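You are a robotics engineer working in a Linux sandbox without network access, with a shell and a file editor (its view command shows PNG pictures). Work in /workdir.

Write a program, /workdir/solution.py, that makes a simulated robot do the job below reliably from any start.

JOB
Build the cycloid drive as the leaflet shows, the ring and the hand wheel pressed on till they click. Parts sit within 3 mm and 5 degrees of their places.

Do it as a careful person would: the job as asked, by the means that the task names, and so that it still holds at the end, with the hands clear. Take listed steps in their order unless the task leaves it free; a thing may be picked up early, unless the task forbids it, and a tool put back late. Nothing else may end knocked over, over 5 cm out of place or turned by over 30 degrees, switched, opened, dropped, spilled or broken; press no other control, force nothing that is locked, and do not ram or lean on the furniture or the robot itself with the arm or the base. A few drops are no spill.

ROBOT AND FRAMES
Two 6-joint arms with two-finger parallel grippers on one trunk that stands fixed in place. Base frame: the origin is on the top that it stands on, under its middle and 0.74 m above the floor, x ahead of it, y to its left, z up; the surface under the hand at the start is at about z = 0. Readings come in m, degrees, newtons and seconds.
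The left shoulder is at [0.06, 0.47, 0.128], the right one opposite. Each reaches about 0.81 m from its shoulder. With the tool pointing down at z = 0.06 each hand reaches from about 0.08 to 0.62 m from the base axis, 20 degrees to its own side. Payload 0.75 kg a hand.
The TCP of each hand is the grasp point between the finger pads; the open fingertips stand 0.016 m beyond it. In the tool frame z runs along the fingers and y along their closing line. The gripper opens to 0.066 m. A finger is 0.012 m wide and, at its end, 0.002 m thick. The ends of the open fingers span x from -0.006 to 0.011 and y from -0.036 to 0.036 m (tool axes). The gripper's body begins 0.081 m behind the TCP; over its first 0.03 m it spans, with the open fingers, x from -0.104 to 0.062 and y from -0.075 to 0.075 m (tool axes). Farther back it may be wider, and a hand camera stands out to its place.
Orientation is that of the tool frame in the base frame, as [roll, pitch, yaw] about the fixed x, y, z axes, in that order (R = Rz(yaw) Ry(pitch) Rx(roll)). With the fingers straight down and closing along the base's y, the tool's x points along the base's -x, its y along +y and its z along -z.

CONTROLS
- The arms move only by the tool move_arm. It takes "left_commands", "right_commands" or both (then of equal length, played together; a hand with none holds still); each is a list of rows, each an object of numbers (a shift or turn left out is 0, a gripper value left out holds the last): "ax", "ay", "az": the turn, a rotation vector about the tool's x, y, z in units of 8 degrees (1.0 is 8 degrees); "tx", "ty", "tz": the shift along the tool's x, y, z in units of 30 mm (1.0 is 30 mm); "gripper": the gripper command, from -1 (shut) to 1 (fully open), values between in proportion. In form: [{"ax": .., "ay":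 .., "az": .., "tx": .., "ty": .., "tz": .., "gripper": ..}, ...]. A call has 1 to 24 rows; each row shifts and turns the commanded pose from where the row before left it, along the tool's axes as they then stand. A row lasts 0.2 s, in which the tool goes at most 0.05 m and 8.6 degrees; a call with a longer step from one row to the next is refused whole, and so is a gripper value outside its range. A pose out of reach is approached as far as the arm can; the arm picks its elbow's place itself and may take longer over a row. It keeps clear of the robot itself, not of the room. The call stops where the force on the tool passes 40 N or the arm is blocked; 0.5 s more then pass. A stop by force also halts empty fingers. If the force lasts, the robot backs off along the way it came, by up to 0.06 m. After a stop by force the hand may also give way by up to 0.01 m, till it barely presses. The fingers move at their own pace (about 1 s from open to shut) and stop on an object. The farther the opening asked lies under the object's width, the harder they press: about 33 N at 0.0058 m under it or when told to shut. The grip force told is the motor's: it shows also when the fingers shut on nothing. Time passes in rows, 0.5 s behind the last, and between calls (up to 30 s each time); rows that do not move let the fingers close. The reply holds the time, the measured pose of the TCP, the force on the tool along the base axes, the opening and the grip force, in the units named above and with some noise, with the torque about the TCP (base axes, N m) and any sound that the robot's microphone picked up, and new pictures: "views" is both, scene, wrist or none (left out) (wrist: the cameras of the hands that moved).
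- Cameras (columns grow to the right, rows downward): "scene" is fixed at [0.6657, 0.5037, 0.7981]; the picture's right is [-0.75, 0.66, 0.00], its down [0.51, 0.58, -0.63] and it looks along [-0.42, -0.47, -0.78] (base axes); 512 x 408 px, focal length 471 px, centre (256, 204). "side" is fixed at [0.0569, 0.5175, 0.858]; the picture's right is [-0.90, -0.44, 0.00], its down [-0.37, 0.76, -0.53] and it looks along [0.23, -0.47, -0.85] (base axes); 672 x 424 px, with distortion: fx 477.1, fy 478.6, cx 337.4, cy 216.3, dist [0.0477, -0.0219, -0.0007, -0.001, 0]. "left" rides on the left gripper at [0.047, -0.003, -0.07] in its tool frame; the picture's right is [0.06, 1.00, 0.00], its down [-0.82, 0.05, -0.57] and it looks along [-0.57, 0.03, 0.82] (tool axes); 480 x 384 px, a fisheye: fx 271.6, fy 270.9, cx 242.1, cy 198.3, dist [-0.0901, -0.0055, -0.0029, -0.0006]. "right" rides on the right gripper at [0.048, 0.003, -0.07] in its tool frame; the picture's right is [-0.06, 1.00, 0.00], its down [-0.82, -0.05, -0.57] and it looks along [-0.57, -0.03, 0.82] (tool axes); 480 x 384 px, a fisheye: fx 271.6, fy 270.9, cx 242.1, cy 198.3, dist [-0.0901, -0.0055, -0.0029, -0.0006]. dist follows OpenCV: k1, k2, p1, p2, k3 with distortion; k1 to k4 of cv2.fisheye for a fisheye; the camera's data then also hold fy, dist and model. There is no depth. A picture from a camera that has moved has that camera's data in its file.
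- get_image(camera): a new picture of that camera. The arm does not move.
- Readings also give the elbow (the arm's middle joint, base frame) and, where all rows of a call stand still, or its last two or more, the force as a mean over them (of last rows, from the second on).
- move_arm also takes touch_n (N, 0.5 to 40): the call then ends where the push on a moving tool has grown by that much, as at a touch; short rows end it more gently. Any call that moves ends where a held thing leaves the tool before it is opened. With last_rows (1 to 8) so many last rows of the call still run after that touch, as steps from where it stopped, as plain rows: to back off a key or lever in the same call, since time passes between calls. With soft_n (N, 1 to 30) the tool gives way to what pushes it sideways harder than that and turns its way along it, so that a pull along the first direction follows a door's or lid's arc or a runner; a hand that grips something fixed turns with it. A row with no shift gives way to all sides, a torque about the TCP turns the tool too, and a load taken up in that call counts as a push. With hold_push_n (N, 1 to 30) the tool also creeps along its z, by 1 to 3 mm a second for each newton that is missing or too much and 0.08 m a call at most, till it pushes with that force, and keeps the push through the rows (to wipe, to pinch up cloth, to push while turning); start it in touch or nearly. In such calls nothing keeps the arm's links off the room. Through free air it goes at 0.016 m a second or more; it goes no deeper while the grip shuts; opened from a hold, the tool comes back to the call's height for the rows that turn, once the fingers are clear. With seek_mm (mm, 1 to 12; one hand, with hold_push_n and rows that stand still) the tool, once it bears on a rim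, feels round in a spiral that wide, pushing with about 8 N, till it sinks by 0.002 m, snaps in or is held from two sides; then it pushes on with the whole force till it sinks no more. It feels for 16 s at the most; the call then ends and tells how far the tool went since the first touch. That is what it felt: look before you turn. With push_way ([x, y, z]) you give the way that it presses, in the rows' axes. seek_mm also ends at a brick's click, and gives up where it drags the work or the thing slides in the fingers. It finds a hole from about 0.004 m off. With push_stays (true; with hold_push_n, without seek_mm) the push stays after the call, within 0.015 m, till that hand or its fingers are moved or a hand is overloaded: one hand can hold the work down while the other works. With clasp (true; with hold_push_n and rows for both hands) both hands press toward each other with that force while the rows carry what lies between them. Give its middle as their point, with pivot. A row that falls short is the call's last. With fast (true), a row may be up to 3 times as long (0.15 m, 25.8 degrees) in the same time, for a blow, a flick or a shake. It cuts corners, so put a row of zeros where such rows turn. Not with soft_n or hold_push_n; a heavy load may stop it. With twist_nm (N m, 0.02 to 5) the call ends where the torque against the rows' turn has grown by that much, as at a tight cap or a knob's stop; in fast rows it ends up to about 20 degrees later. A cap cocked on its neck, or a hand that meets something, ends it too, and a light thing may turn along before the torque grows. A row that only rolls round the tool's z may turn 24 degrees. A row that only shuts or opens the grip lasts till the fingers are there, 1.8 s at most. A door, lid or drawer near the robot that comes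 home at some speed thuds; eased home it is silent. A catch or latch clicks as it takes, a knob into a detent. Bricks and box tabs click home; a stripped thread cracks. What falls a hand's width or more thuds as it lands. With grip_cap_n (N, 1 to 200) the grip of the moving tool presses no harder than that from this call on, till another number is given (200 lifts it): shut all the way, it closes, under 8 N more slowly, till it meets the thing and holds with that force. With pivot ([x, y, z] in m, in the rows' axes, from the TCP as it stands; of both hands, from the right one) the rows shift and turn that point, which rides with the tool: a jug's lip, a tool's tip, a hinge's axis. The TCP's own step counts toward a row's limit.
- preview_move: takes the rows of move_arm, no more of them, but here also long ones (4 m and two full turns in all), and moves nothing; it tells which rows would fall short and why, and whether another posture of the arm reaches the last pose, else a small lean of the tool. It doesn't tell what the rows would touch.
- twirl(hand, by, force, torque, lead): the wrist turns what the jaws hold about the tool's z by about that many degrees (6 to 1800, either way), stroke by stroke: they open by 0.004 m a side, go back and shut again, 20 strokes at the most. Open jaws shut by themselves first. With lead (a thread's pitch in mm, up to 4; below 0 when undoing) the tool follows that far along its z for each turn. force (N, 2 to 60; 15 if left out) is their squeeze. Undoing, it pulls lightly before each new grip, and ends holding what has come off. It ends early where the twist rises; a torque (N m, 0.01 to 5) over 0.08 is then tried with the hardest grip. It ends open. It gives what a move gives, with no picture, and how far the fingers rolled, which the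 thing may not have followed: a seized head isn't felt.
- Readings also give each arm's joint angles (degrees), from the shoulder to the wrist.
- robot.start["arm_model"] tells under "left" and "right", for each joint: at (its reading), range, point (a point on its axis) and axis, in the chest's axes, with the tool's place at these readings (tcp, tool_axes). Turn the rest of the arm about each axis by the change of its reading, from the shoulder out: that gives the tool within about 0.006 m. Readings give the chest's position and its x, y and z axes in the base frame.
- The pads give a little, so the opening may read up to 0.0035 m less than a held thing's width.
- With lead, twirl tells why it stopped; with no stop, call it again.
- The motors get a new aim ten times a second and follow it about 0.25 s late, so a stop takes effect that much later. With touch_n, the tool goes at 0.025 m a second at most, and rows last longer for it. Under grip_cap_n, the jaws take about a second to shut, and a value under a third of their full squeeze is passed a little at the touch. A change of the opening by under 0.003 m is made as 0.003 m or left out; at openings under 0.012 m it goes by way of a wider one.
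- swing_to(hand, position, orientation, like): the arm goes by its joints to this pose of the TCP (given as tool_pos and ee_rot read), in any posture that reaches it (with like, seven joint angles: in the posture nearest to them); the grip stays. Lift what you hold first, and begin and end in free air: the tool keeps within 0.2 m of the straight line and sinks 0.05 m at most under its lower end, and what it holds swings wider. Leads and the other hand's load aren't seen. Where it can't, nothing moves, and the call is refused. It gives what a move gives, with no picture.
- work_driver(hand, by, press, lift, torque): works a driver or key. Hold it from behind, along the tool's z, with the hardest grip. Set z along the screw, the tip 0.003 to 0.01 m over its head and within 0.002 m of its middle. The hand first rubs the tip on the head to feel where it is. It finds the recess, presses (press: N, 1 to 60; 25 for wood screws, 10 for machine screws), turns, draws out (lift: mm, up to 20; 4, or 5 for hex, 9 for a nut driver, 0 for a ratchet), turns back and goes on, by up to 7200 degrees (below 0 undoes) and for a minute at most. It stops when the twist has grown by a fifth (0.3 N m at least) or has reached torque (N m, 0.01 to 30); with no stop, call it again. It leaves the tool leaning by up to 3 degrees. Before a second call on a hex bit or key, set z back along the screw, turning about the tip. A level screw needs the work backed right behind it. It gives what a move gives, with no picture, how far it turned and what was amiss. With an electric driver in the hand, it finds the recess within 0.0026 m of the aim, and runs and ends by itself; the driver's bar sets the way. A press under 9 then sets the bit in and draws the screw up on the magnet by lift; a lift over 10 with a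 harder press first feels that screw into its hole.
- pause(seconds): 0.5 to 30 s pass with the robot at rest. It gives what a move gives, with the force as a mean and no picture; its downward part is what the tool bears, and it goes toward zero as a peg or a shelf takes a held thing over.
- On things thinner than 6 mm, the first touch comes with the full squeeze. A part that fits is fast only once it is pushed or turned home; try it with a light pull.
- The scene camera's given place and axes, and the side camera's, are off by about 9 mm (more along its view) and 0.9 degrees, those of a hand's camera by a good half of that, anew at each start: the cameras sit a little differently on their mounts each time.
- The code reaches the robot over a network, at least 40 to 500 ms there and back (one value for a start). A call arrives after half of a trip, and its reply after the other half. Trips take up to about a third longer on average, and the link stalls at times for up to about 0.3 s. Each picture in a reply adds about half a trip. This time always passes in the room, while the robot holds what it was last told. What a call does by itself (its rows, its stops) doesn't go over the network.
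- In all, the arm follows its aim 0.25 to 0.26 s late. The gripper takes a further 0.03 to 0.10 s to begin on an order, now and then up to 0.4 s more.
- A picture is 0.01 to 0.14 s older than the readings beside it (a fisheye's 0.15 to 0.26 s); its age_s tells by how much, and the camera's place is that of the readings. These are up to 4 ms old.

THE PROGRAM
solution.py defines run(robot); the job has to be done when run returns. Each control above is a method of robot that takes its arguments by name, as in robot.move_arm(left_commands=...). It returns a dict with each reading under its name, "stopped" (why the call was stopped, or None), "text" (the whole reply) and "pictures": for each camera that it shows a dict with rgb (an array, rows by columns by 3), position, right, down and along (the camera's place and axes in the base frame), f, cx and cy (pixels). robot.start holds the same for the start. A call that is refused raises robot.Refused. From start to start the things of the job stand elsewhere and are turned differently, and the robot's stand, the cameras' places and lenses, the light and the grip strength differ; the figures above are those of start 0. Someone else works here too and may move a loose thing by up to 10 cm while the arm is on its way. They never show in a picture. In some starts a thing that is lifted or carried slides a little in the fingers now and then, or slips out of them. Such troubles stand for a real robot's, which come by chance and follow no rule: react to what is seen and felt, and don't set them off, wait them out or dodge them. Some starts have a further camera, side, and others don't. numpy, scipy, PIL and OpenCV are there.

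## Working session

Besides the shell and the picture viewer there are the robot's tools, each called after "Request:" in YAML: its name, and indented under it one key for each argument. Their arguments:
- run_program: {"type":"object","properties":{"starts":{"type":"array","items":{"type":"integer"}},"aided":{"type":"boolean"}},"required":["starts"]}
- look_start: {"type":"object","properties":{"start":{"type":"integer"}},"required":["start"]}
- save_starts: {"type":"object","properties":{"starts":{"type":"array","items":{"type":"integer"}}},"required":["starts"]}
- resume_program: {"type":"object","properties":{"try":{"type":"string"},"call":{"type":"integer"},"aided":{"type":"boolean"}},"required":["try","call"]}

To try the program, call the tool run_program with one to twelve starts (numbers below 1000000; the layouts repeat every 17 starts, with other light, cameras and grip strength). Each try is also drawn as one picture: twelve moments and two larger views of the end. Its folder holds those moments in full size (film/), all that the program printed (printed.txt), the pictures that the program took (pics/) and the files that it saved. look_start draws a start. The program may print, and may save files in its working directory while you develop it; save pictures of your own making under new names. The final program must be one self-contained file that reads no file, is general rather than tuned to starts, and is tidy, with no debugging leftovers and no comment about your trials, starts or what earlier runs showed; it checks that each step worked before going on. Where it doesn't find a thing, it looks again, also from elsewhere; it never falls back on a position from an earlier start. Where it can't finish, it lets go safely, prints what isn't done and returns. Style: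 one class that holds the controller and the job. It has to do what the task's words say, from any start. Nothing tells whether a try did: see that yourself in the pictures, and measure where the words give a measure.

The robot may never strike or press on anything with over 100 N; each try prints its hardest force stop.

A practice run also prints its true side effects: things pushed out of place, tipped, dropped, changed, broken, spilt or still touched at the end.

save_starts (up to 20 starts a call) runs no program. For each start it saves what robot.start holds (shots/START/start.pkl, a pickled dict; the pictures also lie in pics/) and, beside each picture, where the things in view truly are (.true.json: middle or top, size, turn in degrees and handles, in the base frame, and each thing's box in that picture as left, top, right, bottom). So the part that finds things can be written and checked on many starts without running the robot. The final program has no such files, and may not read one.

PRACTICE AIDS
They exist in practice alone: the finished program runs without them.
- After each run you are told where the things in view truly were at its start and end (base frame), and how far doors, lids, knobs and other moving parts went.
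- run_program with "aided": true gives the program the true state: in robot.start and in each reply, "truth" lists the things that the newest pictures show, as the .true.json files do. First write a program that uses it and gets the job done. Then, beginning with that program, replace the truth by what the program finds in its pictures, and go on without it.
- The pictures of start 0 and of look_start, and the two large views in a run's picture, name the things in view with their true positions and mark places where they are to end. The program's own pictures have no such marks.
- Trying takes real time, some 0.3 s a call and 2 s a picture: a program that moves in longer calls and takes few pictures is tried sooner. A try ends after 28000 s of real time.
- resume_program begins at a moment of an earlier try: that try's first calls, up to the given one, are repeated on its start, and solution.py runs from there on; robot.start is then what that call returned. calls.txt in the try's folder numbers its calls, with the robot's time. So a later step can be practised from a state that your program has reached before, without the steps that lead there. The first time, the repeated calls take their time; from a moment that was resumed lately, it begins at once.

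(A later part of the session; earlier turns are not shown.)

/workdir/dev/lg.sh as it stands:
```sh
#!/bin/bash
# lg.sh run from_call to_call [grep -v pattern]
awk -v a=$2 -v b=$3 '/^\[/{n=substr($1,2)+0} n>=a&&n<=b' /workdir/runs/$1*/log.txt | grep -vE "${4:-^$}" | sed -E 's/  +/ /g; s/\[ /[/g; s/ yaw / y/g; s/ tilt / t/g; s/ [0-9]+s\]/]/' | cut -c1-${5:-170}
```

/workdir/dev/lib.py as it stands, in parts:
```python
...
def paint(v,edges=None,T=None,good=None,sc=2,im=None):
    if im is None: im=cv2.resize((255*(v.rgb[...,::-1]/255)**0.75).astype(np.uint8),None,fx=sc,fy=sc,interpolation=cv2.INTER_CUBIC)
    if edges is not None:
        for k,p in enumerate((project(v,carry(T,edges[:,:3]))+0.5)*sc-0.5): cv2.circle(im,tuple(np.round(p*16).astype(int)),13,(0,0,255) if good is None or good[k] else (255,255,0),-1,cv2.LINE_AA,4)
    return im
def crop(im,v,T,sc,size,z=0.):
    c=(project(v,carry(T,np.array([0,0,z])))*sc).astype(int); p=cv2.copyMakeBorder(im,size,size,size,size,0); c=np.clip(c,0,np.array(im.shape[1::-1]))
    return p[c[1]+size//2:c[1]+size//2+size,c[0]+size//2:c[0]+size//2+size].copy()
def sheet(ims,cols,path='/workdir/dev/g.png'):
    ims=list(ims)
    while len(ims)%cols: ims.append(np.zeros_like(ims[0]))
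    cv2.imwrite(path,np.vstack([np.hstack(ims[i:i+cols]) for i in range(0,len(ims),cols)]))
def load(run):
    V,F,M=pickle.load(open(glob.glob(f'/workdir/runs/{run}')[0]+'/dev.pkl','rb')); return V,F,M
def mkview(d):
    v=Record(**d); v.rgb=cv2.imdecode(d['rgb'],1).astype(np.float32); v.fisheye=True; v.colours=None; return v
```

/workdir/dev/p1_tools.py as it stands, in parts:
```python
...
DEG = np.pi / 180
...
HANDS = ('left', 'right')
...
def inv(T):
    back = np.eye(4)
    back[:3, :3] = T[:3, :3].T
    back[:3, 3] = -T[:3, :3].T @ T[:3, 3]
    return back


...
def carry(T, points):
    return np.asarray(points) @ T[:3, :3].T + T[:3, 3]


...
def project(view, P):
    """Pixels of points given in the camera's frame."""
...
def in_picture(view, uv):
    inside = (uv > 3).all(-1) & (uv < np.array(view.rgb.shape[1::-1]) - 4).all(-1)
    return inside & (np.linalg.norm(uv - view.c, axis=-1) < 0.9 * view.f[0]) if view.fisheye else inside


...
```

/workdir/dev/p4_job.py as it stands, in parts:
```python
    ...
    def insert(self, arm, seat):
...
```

View /workdir/dev/g.png

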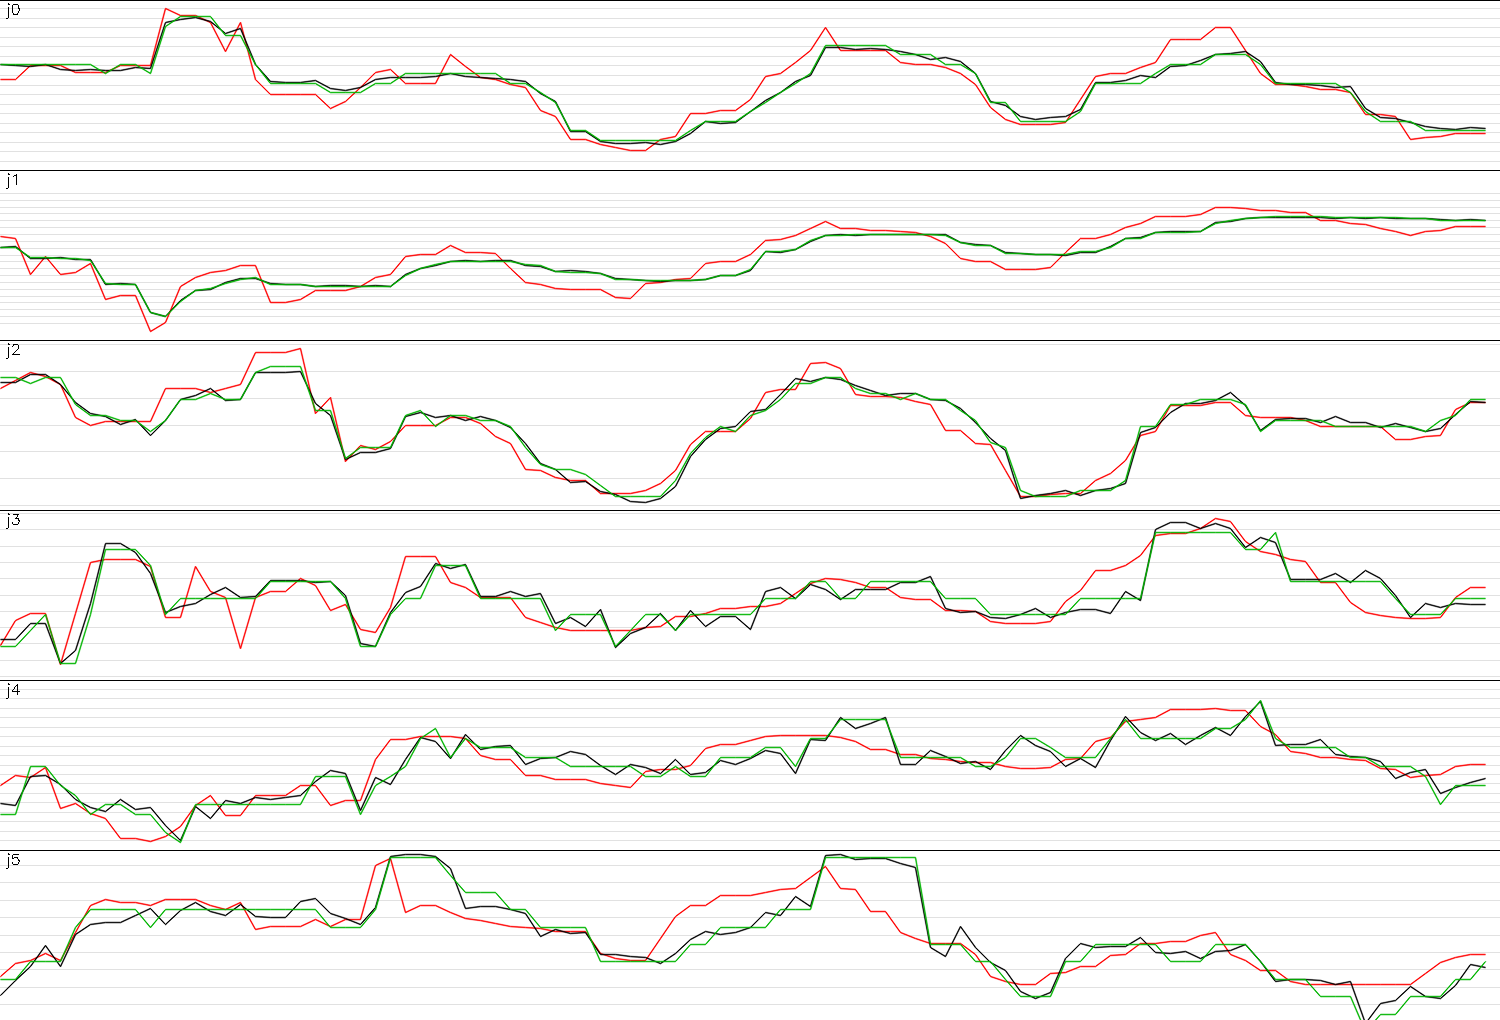

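```bash
cd /workdir; cat > dev/steps.py <<'EOF'
import sys; sys.path.insert(0,'dev')
from lib import *
from scipy.optimize import least_squares
for run in ('011_start1','011_start6'):
 o=pickle.load(open(f'runs/{run}/steps.pkl','rb'))
 for h in HANDS:
  c=np.array([e[h][0] for e in o])/DEG; q=np.array([e[h][1] for e in o])/DEG; ja=np.array([e[h][2] for e in o])[:,[0,1,3,4,5,6]]*([1]*6 if h=='right' else [-1,1,1,-1,1,-1])
  q=(q+ja)/2; dq=np.diff(q,axis=0); dc=np.diff(c,axis=0); hold=np.array([e['hold'] for e in o])[1:]
  z=(abs(dc)<1e-9).all(1)
  print(run,h,'zero calls dq rms',np.sqrt((dq[z]**2).mean(0)),'max',abs(dq[z]).max(0))
  res=[];par=[]
  for j in range(6):
    def f(p):
        pred=np.clip(q[:-1,j],c[1:,j]-p[0]-abs(p[1]),c[1:,j]-p[0]+abs(p[1]))
        pred=pred+p[2]*(c[1:,j]-p[0]-pred)
        return q[1:,j]-pred
    e=(c-q)[:,j]; r=least_squares(f,[e.mean(),e.std(),0.05]); res.append(r.fun); par.append(r.x)
  res=np.array(res).T; par=np.array(par)
  print('  bias',par[:,0],'band',par[:,1],'creep',par[:,2],'\n  rms',res.std(0),'by hold',[res[hold==k].std().round(3) for k in (0,2,5)],'first/second half',res[:130].std().round(3),res[130:].std().round(3))
  print('  corr 1-2,2-4,1-4,0-3,3-5',[np.corrcoef(res[:,a],res[:,b])[0,1].round(2) for a,b in((1,2),(2,4),(1,4),(0,3),(3,5))], 'R2 on steps',np.array([1-np.linalg.lstsq(dc,res[:,j],rcond=None)[1][0]/(res[:,j]**2).sum() for j in range(6)]))
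EOF
python dev/steps.py
```

```text
011_start1 left zero calls dq rms [0.027 0.043 0.051 0.019 0.026 0.021] max [0.075 0.091 0.087 0.05  0.072 0.057]
  bias [ 0.006 -0.706 -0.288 -0.062 -0.016  0.028] band [0.298 0.841 0.469 0.205 0.318 0.331] creep [0.33  0.069 0.214 0.053 0.248 0.218] 
  rms [0.094 0.096 0.069 0.082 0.074 0.124] by hold [np.float64(0.084), np.float64(0.096), np.float64(0.086)] first/second half 0.097 0.086
  corr 1-2,2-4,1-4,0-3,3-5 [np.float64(-0.35), np.float64(-0.33), np.float64(0.19), np.float64(-0.33), np.float64(-0.44)] R2 on steps [0.052 0.05  0.066 0.131 0.025 0.051]
011_start1 right zero calls dq rms [0.021 0.062 0.058 0.043 0.039 0.018] max [0.071 0.236 0.198 0.17  0.101 0.047]
  bias [ 0.046 -1.367 -0.525 -0.016  0.117  0.062] band [0.228 1.204 0.81  0.157 0.345 0.255] creep [0.226 0.054 0.406 0.33  0.34  0.232] 
  rms [0.045 0.104 0.167 0.078 0.137 0.079] by hold [np.float64(0.098), np.float64(0.11), np.float64(0.119)] first/second half 0.119 0.099
  corr 1-2,2-4,1-4,0-3,3-5 [np.float64(-0.43), np.float64(-0.57), np.float64(0.3), np.float64(-0.35), np.float64(-0.24)] R2 on steps [0.083 0.035 0.049 0.034 0.044 0.048]
011_start6 left zero calls dq rms [0.023 0.039 0.044 0.02  0.034 0.029] max [0.083 0.142 0.109 0.049 0.081 0.064]
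  bias [-0.018 -0.646 -0.278 -0.047 -0.09  -0.005] band [0.211 0.724 0.39  0.143 0.312 0.275] creep [0.253 0.083 0.217 0.202 0.219 0.268] 
  rms [0.114 0.111 0.083 0.077 0.078 0.155] by hold [np.float64(0.106), np.float64(0.112), np.float64(0.093)] first/second half 0.116 0.097
  corr 1-2,2-4,1-4,0-3,3-5 [np.float64(-0.31), np.float64(-0.32), np.float64(0.18), np.float64(-0.46), np.float64(-0.5)] R2 on steps [0.035 0.02  0.016 0.019 0.152 0.042]
011_start6 right zero calls dq rms [0.021 0.035 0.043 0.03  0.034 0.018] max [0.07  0.076 0.084 0.104 0.079 0.042]
  bias [ 0.007 -1.494 -0.557  0.016  0.124  0.076] band [0.244 1.421 0.639 0.219 0.42  0.299] creep [0.262 0.059 0.352 0.395 0.426 0.262] 
  rms [0.059 0.114 0.189 0.076 0.159 0.09 ] by hold [np.float64(0.127), np.float64(0.124), np.float64(0.119)] first/second half 0.139 0.105
  corr 1-2,2-4,1-4,0-3,3-5 [np.float64(-0.44), np.float64(-0.64), np.float64(0.39), np.float64(-0.31), np.float64(-0.24)] R2 on steps [0.036 0.02  0.083 0.05  0.081 0.07 ]
```

```bash
cd /workdir; python - <<'EOF'
import sys; sys.path.insert(0,'dev')
from lib import *
V,F,M=load('010_start1'); last=None
for i,v in enumerate(V):
    t={x['name']:x for x in v['truth']}
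    s=[(n,t[n]['yaw'],t[n]['centre']) for n in ('eccentric cam','drive base') if n in t]
    if v['call']>420 and s!=last: print(i,v['call'],s); last=s
print(V[-1]['truth'][0])
EOF
ls start0/pics runs/010_start1/film runs/00[2-6]* | head -70
```

```text
111 424 [('eccentric cam', 51.0, [0.28, -0.015, 0.031]), ('drive base', 51.0, [0.278, -0.018, 0.018])]
121 463 [('eccentric cam', 52.0, [0.28, -0.015, 0.031]), ('drive base', 51.0, [0.278, -0.018, 0.018])]
122 474 [('eccentric cam', 53.0, [0.28, -0.015, 0.031]), ('drive base', 51.0, [0.278, -0.018, 0.018])]
123 478 [('eccentric cam', 54.0, [0.28, -0.015, 0.031]), ('drive base', 51.0, [0.278, -0.018, 0.018])]
139 545 [('eccentric cam', 58.0, [0.28, -0.015, 0.031]), ('drive base', 51.0, [0.278, -0.018, 0.018])]
152 618 [('eccentric cam', 61.0, [0.279, -0.016, 0.031]), ('drive base', 51.0, [0.278, -0.018, 0.018])]
153 621 [('eccentric cam', 62.0, [0.28, -0.016, 0.031]), ('drive base', 51.0, [0.278, -0.018, 0.018])]
154 625 [('eccentric cam', 62.0, [0.279, -0.015, 0.031]), ('drive base', 51.0, [0.278, -0.018, 0.018])]
{'name': 'drive base', 'centre': [0.278, -0.018, 0.018], 'size': [0.124, 0.124, 0.036], 'yaw': 51.0, 'tilt': 0, 'foot_top_z': [0.0, 0.036]}
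runs/002_start1:
pics

runs/003_start3:
calls.txt
film
film.png
log.pkl
pics
printed.txt
solution.py

runs/004_start1:
calls.txt
film
film.png
log.pkl
pics
printed.txt
solution.py

runs/005_start1:
calls.txt
film
film.png
log.pkl
pics
printed.txt
solution.py

runs/006_start3:
calls.txt
data.pkl
film
film.png
log.pkl
pics
printed.txt
solution.py

runs/010_start1/film:
00_0s.png
01_39s.png
02_89s.png
03_115s.png
04_196s.png
05_272s.png
06_378s.png
07_519s.png
08_712s.png
09_832s.png
10_974s.png
11_1106s.png

start0/pics:
000_left.json
000_left.png
000_right.json
000_right.png
000_scene.json
000_scene.png
000_side.json
000_side.png
```

```bash
cd /workdir; python - <<'EOF'
import sys; sys.path.insert(0,'dev')
from lib import *
V,F,M=load('010_start1')
ims=[]
for i in (111,123,139,len(V)-1):
    v=mkview(V[i]); im=paint(v,sc=3); f=[f for f in F if f['view']==i and f['name']=='base'][0]
    ims.append(cv2.rotate(crop(im,v,f['T'],3,640,0.03),cv2.ROTATE_180))
sheet(ims,2)
EOF
```

```text
(no output)
```

View /workdir/dev/g.png

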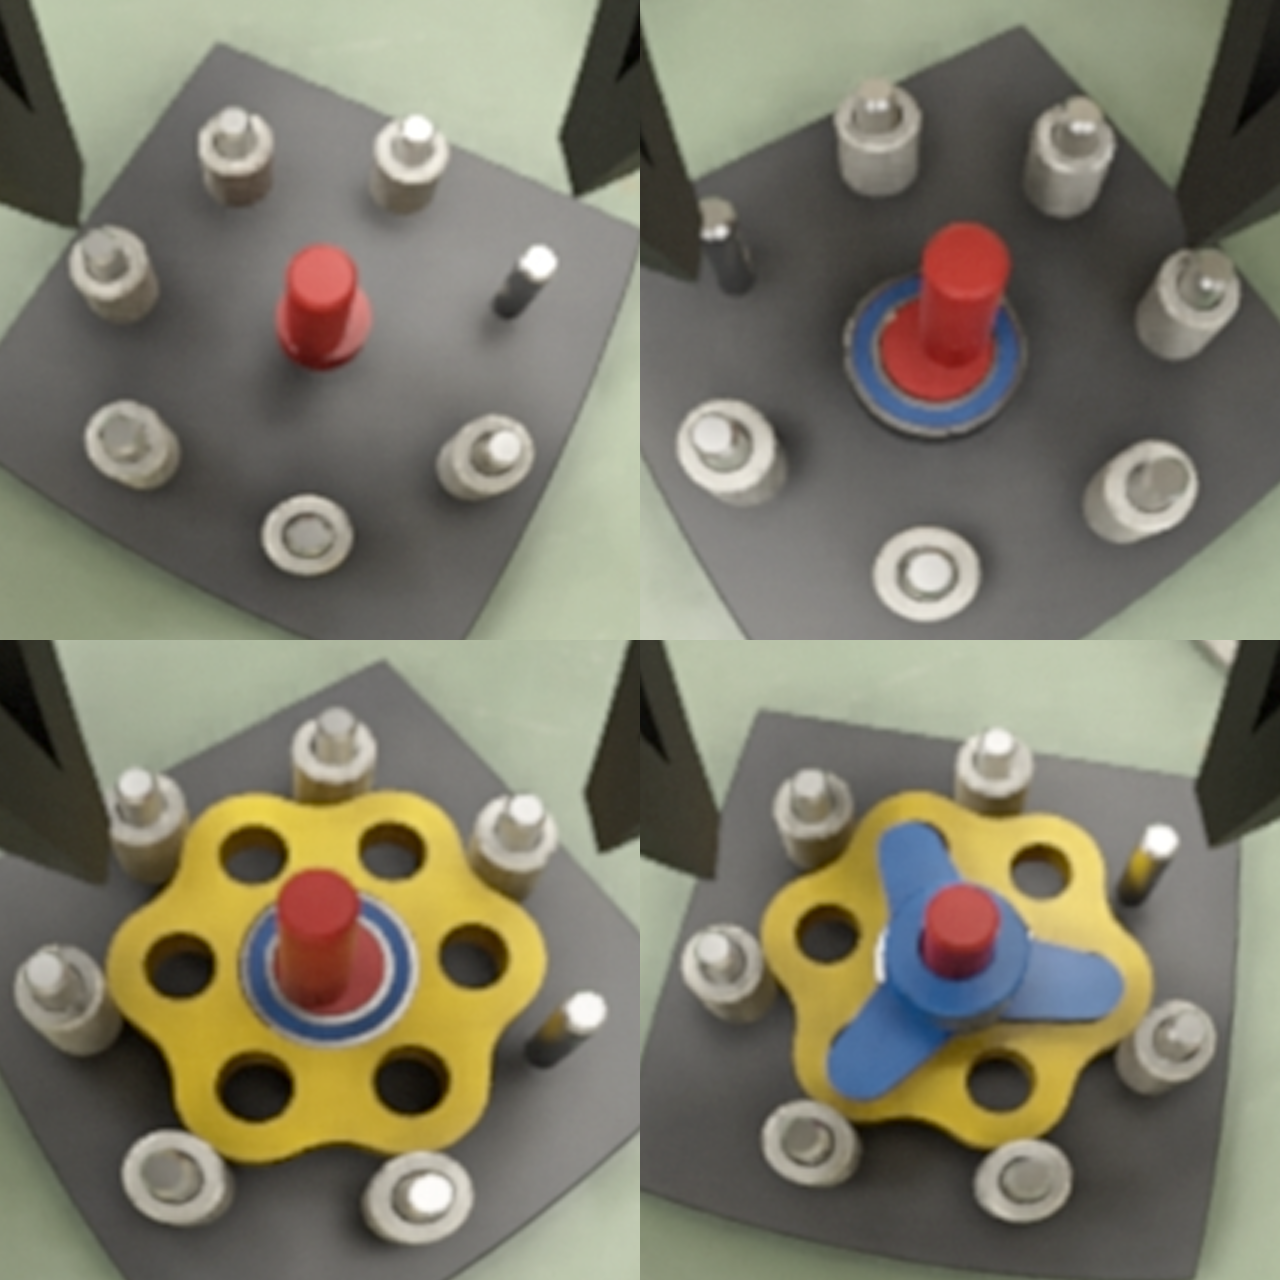

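View /workdir/runs/010_start1/film.png

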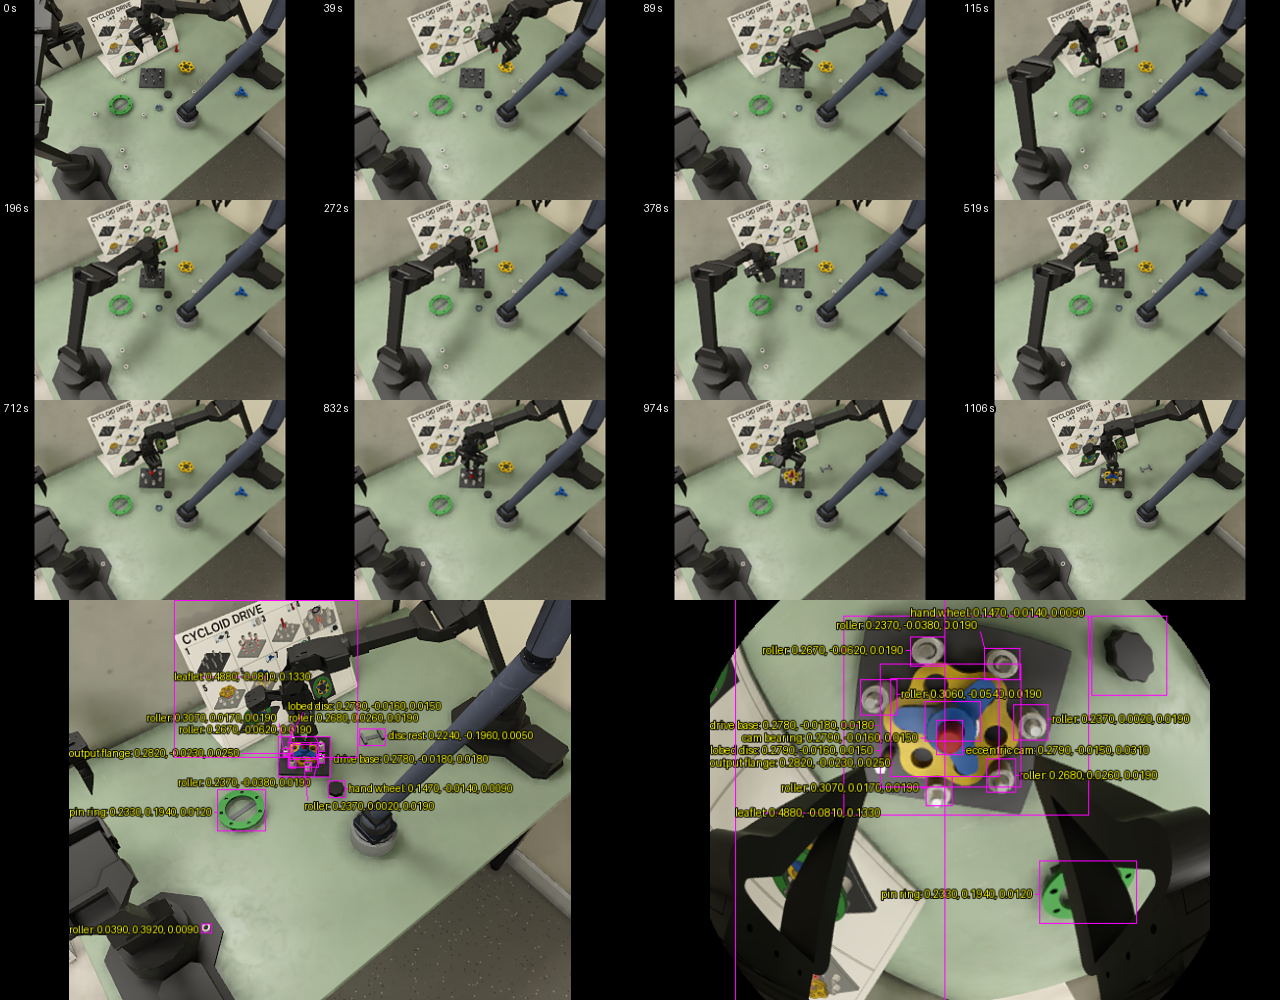

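```bash
cd /workdir; ls runs/003_start3/pics runs/004_start1/pics runs/006_start3/pics | head -80 | tr '\n' ' '; ls -la dev/m0.png dev/m1.png pics | head
```

```text
runs/003_start3/pics: 000_left.json 000_left.png 000_right.json 000_right.png 000_scene.json 000_scene.png 000_side.json 000_side.png 005_right.json 005_right.png 008_right.json 008_right.png 010_right.json 010_right.png 012_right.json 012_right.png 014_right.json 014_right.png 017_right.json 017_right.png 019_right.json 019_right.png 021_right.json 021_right.png 023_right.json 023_right.png 026_right.json 026_right.png 028_right.json 028_right.png 030_right.json 030_right.png  runs/004_start1/pics: 000_left.json 000_left.png 000_right.json 000_right.png 000_scene.json 000_scene.png 000_side.json 000_side.png 005_right.json 005_right.png 007_right.json 007_right.png 009_right.json 009_right.png 012_right.json 012_right.png 014_right.json 014_right.png 016_right.json 016_right.png 019_right.json 019_right.png 021_right.json 021_right.png 023_right.json 023_right.png 030_left.json 030_left.png 032_left.json 032_left.png 034_left.json 034_left.png  runs/006_start3/pics: 000_left.json 000_left.png 000_right.json 000_right.png 000_scene.json 000_scene.png 000_side.json 000_side.png 006_left.json 006_left.png 010_left.json -rw-r--r-- 1 agent agent 2850473 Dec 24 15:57 dev/m0.png
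-rw-r--r-- 1 agent agent 2557634 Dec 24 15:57 dev/m1.png

pics:
total 8
drwxr-xr-x 2 agent agent 4096 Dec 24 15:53 .
drwxr-xr-x 7 agent agent 4096 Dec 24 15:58 ..
```

```bash
cd /workdir; dev/lg.sh 010_start1 221 357 "settle|lower|acc base|held" 150 | head -40; python - <<'EOF'
import sys; sys.path.insert(0,'dev')
from lib import *
V,F,M=load('010_start1')
ims=[]
for i,d in enumerate(V):
    v=mkview(d); P=carry(inv(v.T),np.array([0.039,0.392,0.009]))
    if d['hand']=='left' and d['call']>200 and P[2]>0 and in_picture(v,project(v,P)) and np.linalg.norm(P)<0.25: print(i,d['call'],P); ims.append(cv2.rotate(paint(v,sc=1.4),cv2.ROTATE_180))
im=cv2.imread('runs/010_start1/film/11_1106s.png'); print(im.shape)
ims=ims[:3]+[cv2.resize(im[230:408,0:222],ims[0].shape[1::-1],interpolation=cv2.INTER_CUBIC)]
sheet(ims,2)
EOF
```

```text
[221] DONE roller TRUE [237. -37. 10.] y-155.0 t0
[221] CHECKPOINT
[221] PLAN roller left 2.6 [37.4 301.6 -0.7] y60.0 t0.1 lean 0 seat 0
[224] fit#65 acc roller v64 0.91/47 d [-0.51 0.06 -0.42 -0.04 0.01 0. ] [-27.6 324.4 -0.4] y165.0 t0.0 TRUE [-25. 327. 0.] y-63.0 t0
[224] PLAN roller left 0.5 [-27.6 324.3 -0.4] y165.0 t0.0 lean 0 seat 0
[227] fit#66 acc roller v65 1.00/47 d [0.52 -0.79 -1.63 0.01 0.01 0. ] [37.7 301.4 -1.6] y-15.0 t0.0 TRUE [40. 304. 0.] y176.0 t0
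[227] PLAN roller left 2.6 [37.3 303.1 0. ] y-0.0 t0.0 lean 0 seat 0
[230] fit#67 acc roller v66 0.98/47 d [0.77 0.72 0.51 -0.01 0.02 0. ] [37. 301.9 0.5] y180.0 t0.0 TRUE [40. 304. 0.] y176.0 t0
[233] fit#68 acc roller v67 0.98/47 d [-0.07 0.18 0.13 -0.01 -0.01 -4.99] [37.1 301.7 0.1] y175.0 t0.0 TRUE [40. 304. 0.] y176.0 t0
[241] fit#69 acc roller v68 0.87/47 d [-0.28 -0. 0.37 0.05 -0.01 -0.87] [37.4 301.9 0.4] y174.1 t0.1 TRUE [40. 304. 0.] y176.0 t0
[245] gap 0.0147 33.3
[273] DONE roller TRUE [306. 16. 10.] y51.0 t0
[273] CHECKPOINT
[273] PLAN roller left 0.9 [37.6 301.2 -1.4] y-15.0 t0.0 lean 7 seat 2
[275] fit#81 acc roller v76 1.00/47 d [0.32 -0.42 0.42 0.01 -0.02 0. ] [35.5 388.6 0.4] y90.0 t0.0 TRUE [39. 392. 0.] y-66.0 t0
[275] PLAN roller right 3.1 [82.2 -120.2 0. ] y0.0 t0.0 lean 0 seat 0
[280] fit#82 acc roller v77 1.00/47 d [0.15 -0.18 1.14 -0.03 -0.02 0. ] [82.5 -119.7 1.1] y-135.0 t0.0 TRUE [81. -118. 0.] y-47.0 t0
[283] fit#83 acc roller v78 0.96/47 d [-0.23 0.23 0.23 -0.03 -0.01 10.82] [82.7 -120.1 0.2] y-124.1 t0.0 TRUE [81. -118. 0.] y-47.0 t0
[290] fit#84 acc roller v79 0.96/47 d [-0.01 -0.16 -0.02 0.01 -0.03 4.23] [82.4 -120.1 -0. ] y-119.9 t0.0 TRUE [81. -118. 0.] y-47.0 t0
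[294] gap 0.0147 32.8
[322] DONE roller TRUE [268. -62. 10.] y124.0 t0
[322] CHECKPOINT
[322] PLAN roller right 0.0 [83.1 -118.5 -0.3] y120.0 t0.0 lean 0 seat 0
[324] fit#96 acc roller v87 1.00/47 d [0.65 0.87 -0.46 -0.04 0.05 0. ] [111. -190.2 -0.5] y-90.0 t0.1 TRUE [109. -188. 0.] y3.0 t0
[324] PLAN roller right 0.0 [111. -190.1 -0.4] y-90.0 t0.1 lean 0 seat 0
[326] fit#97 acc roller v88 0.96/47 d [-0.42 0.92 0.94 0.01 0.03 0. ] [110.4 -189.2 0.9] y-90.0 t0.0 TRUE [109. -188. 0.] y3.0 t0
[328] fit#98 acc roller v89 0.89/47 d [0.02 -0.03 0.05 0.01 0. -3.24] [110.5 -189.6 0. ] y-93.2 t0.0 TRUE [109. -188. 0.] y3.0 t0
[335] fit#99 acc roller v90 0.91/47 d [-0.07 -0.11 0.19 0.02 -0. -0.64] [110.4 -189.5 0.2] y-93.9 t0.0 TRUE [109. -188. 0.] y3.0 t0
[339] gap 0.015 32.8
[357] DONE roller TRUE [306. -54. 10.] y148.0 t0
[357] CHECKPOINT
[357] NO PLAN roller
[357] PLAN cam right 0.5 [360.2 -242.3 0. ] y155.7 t0.0 lean 0 seat 0
65 227 [-0.07   0.01   0.162]
76 275 [-0.076 -0.082  0.103]
(400, 640, 3)
```

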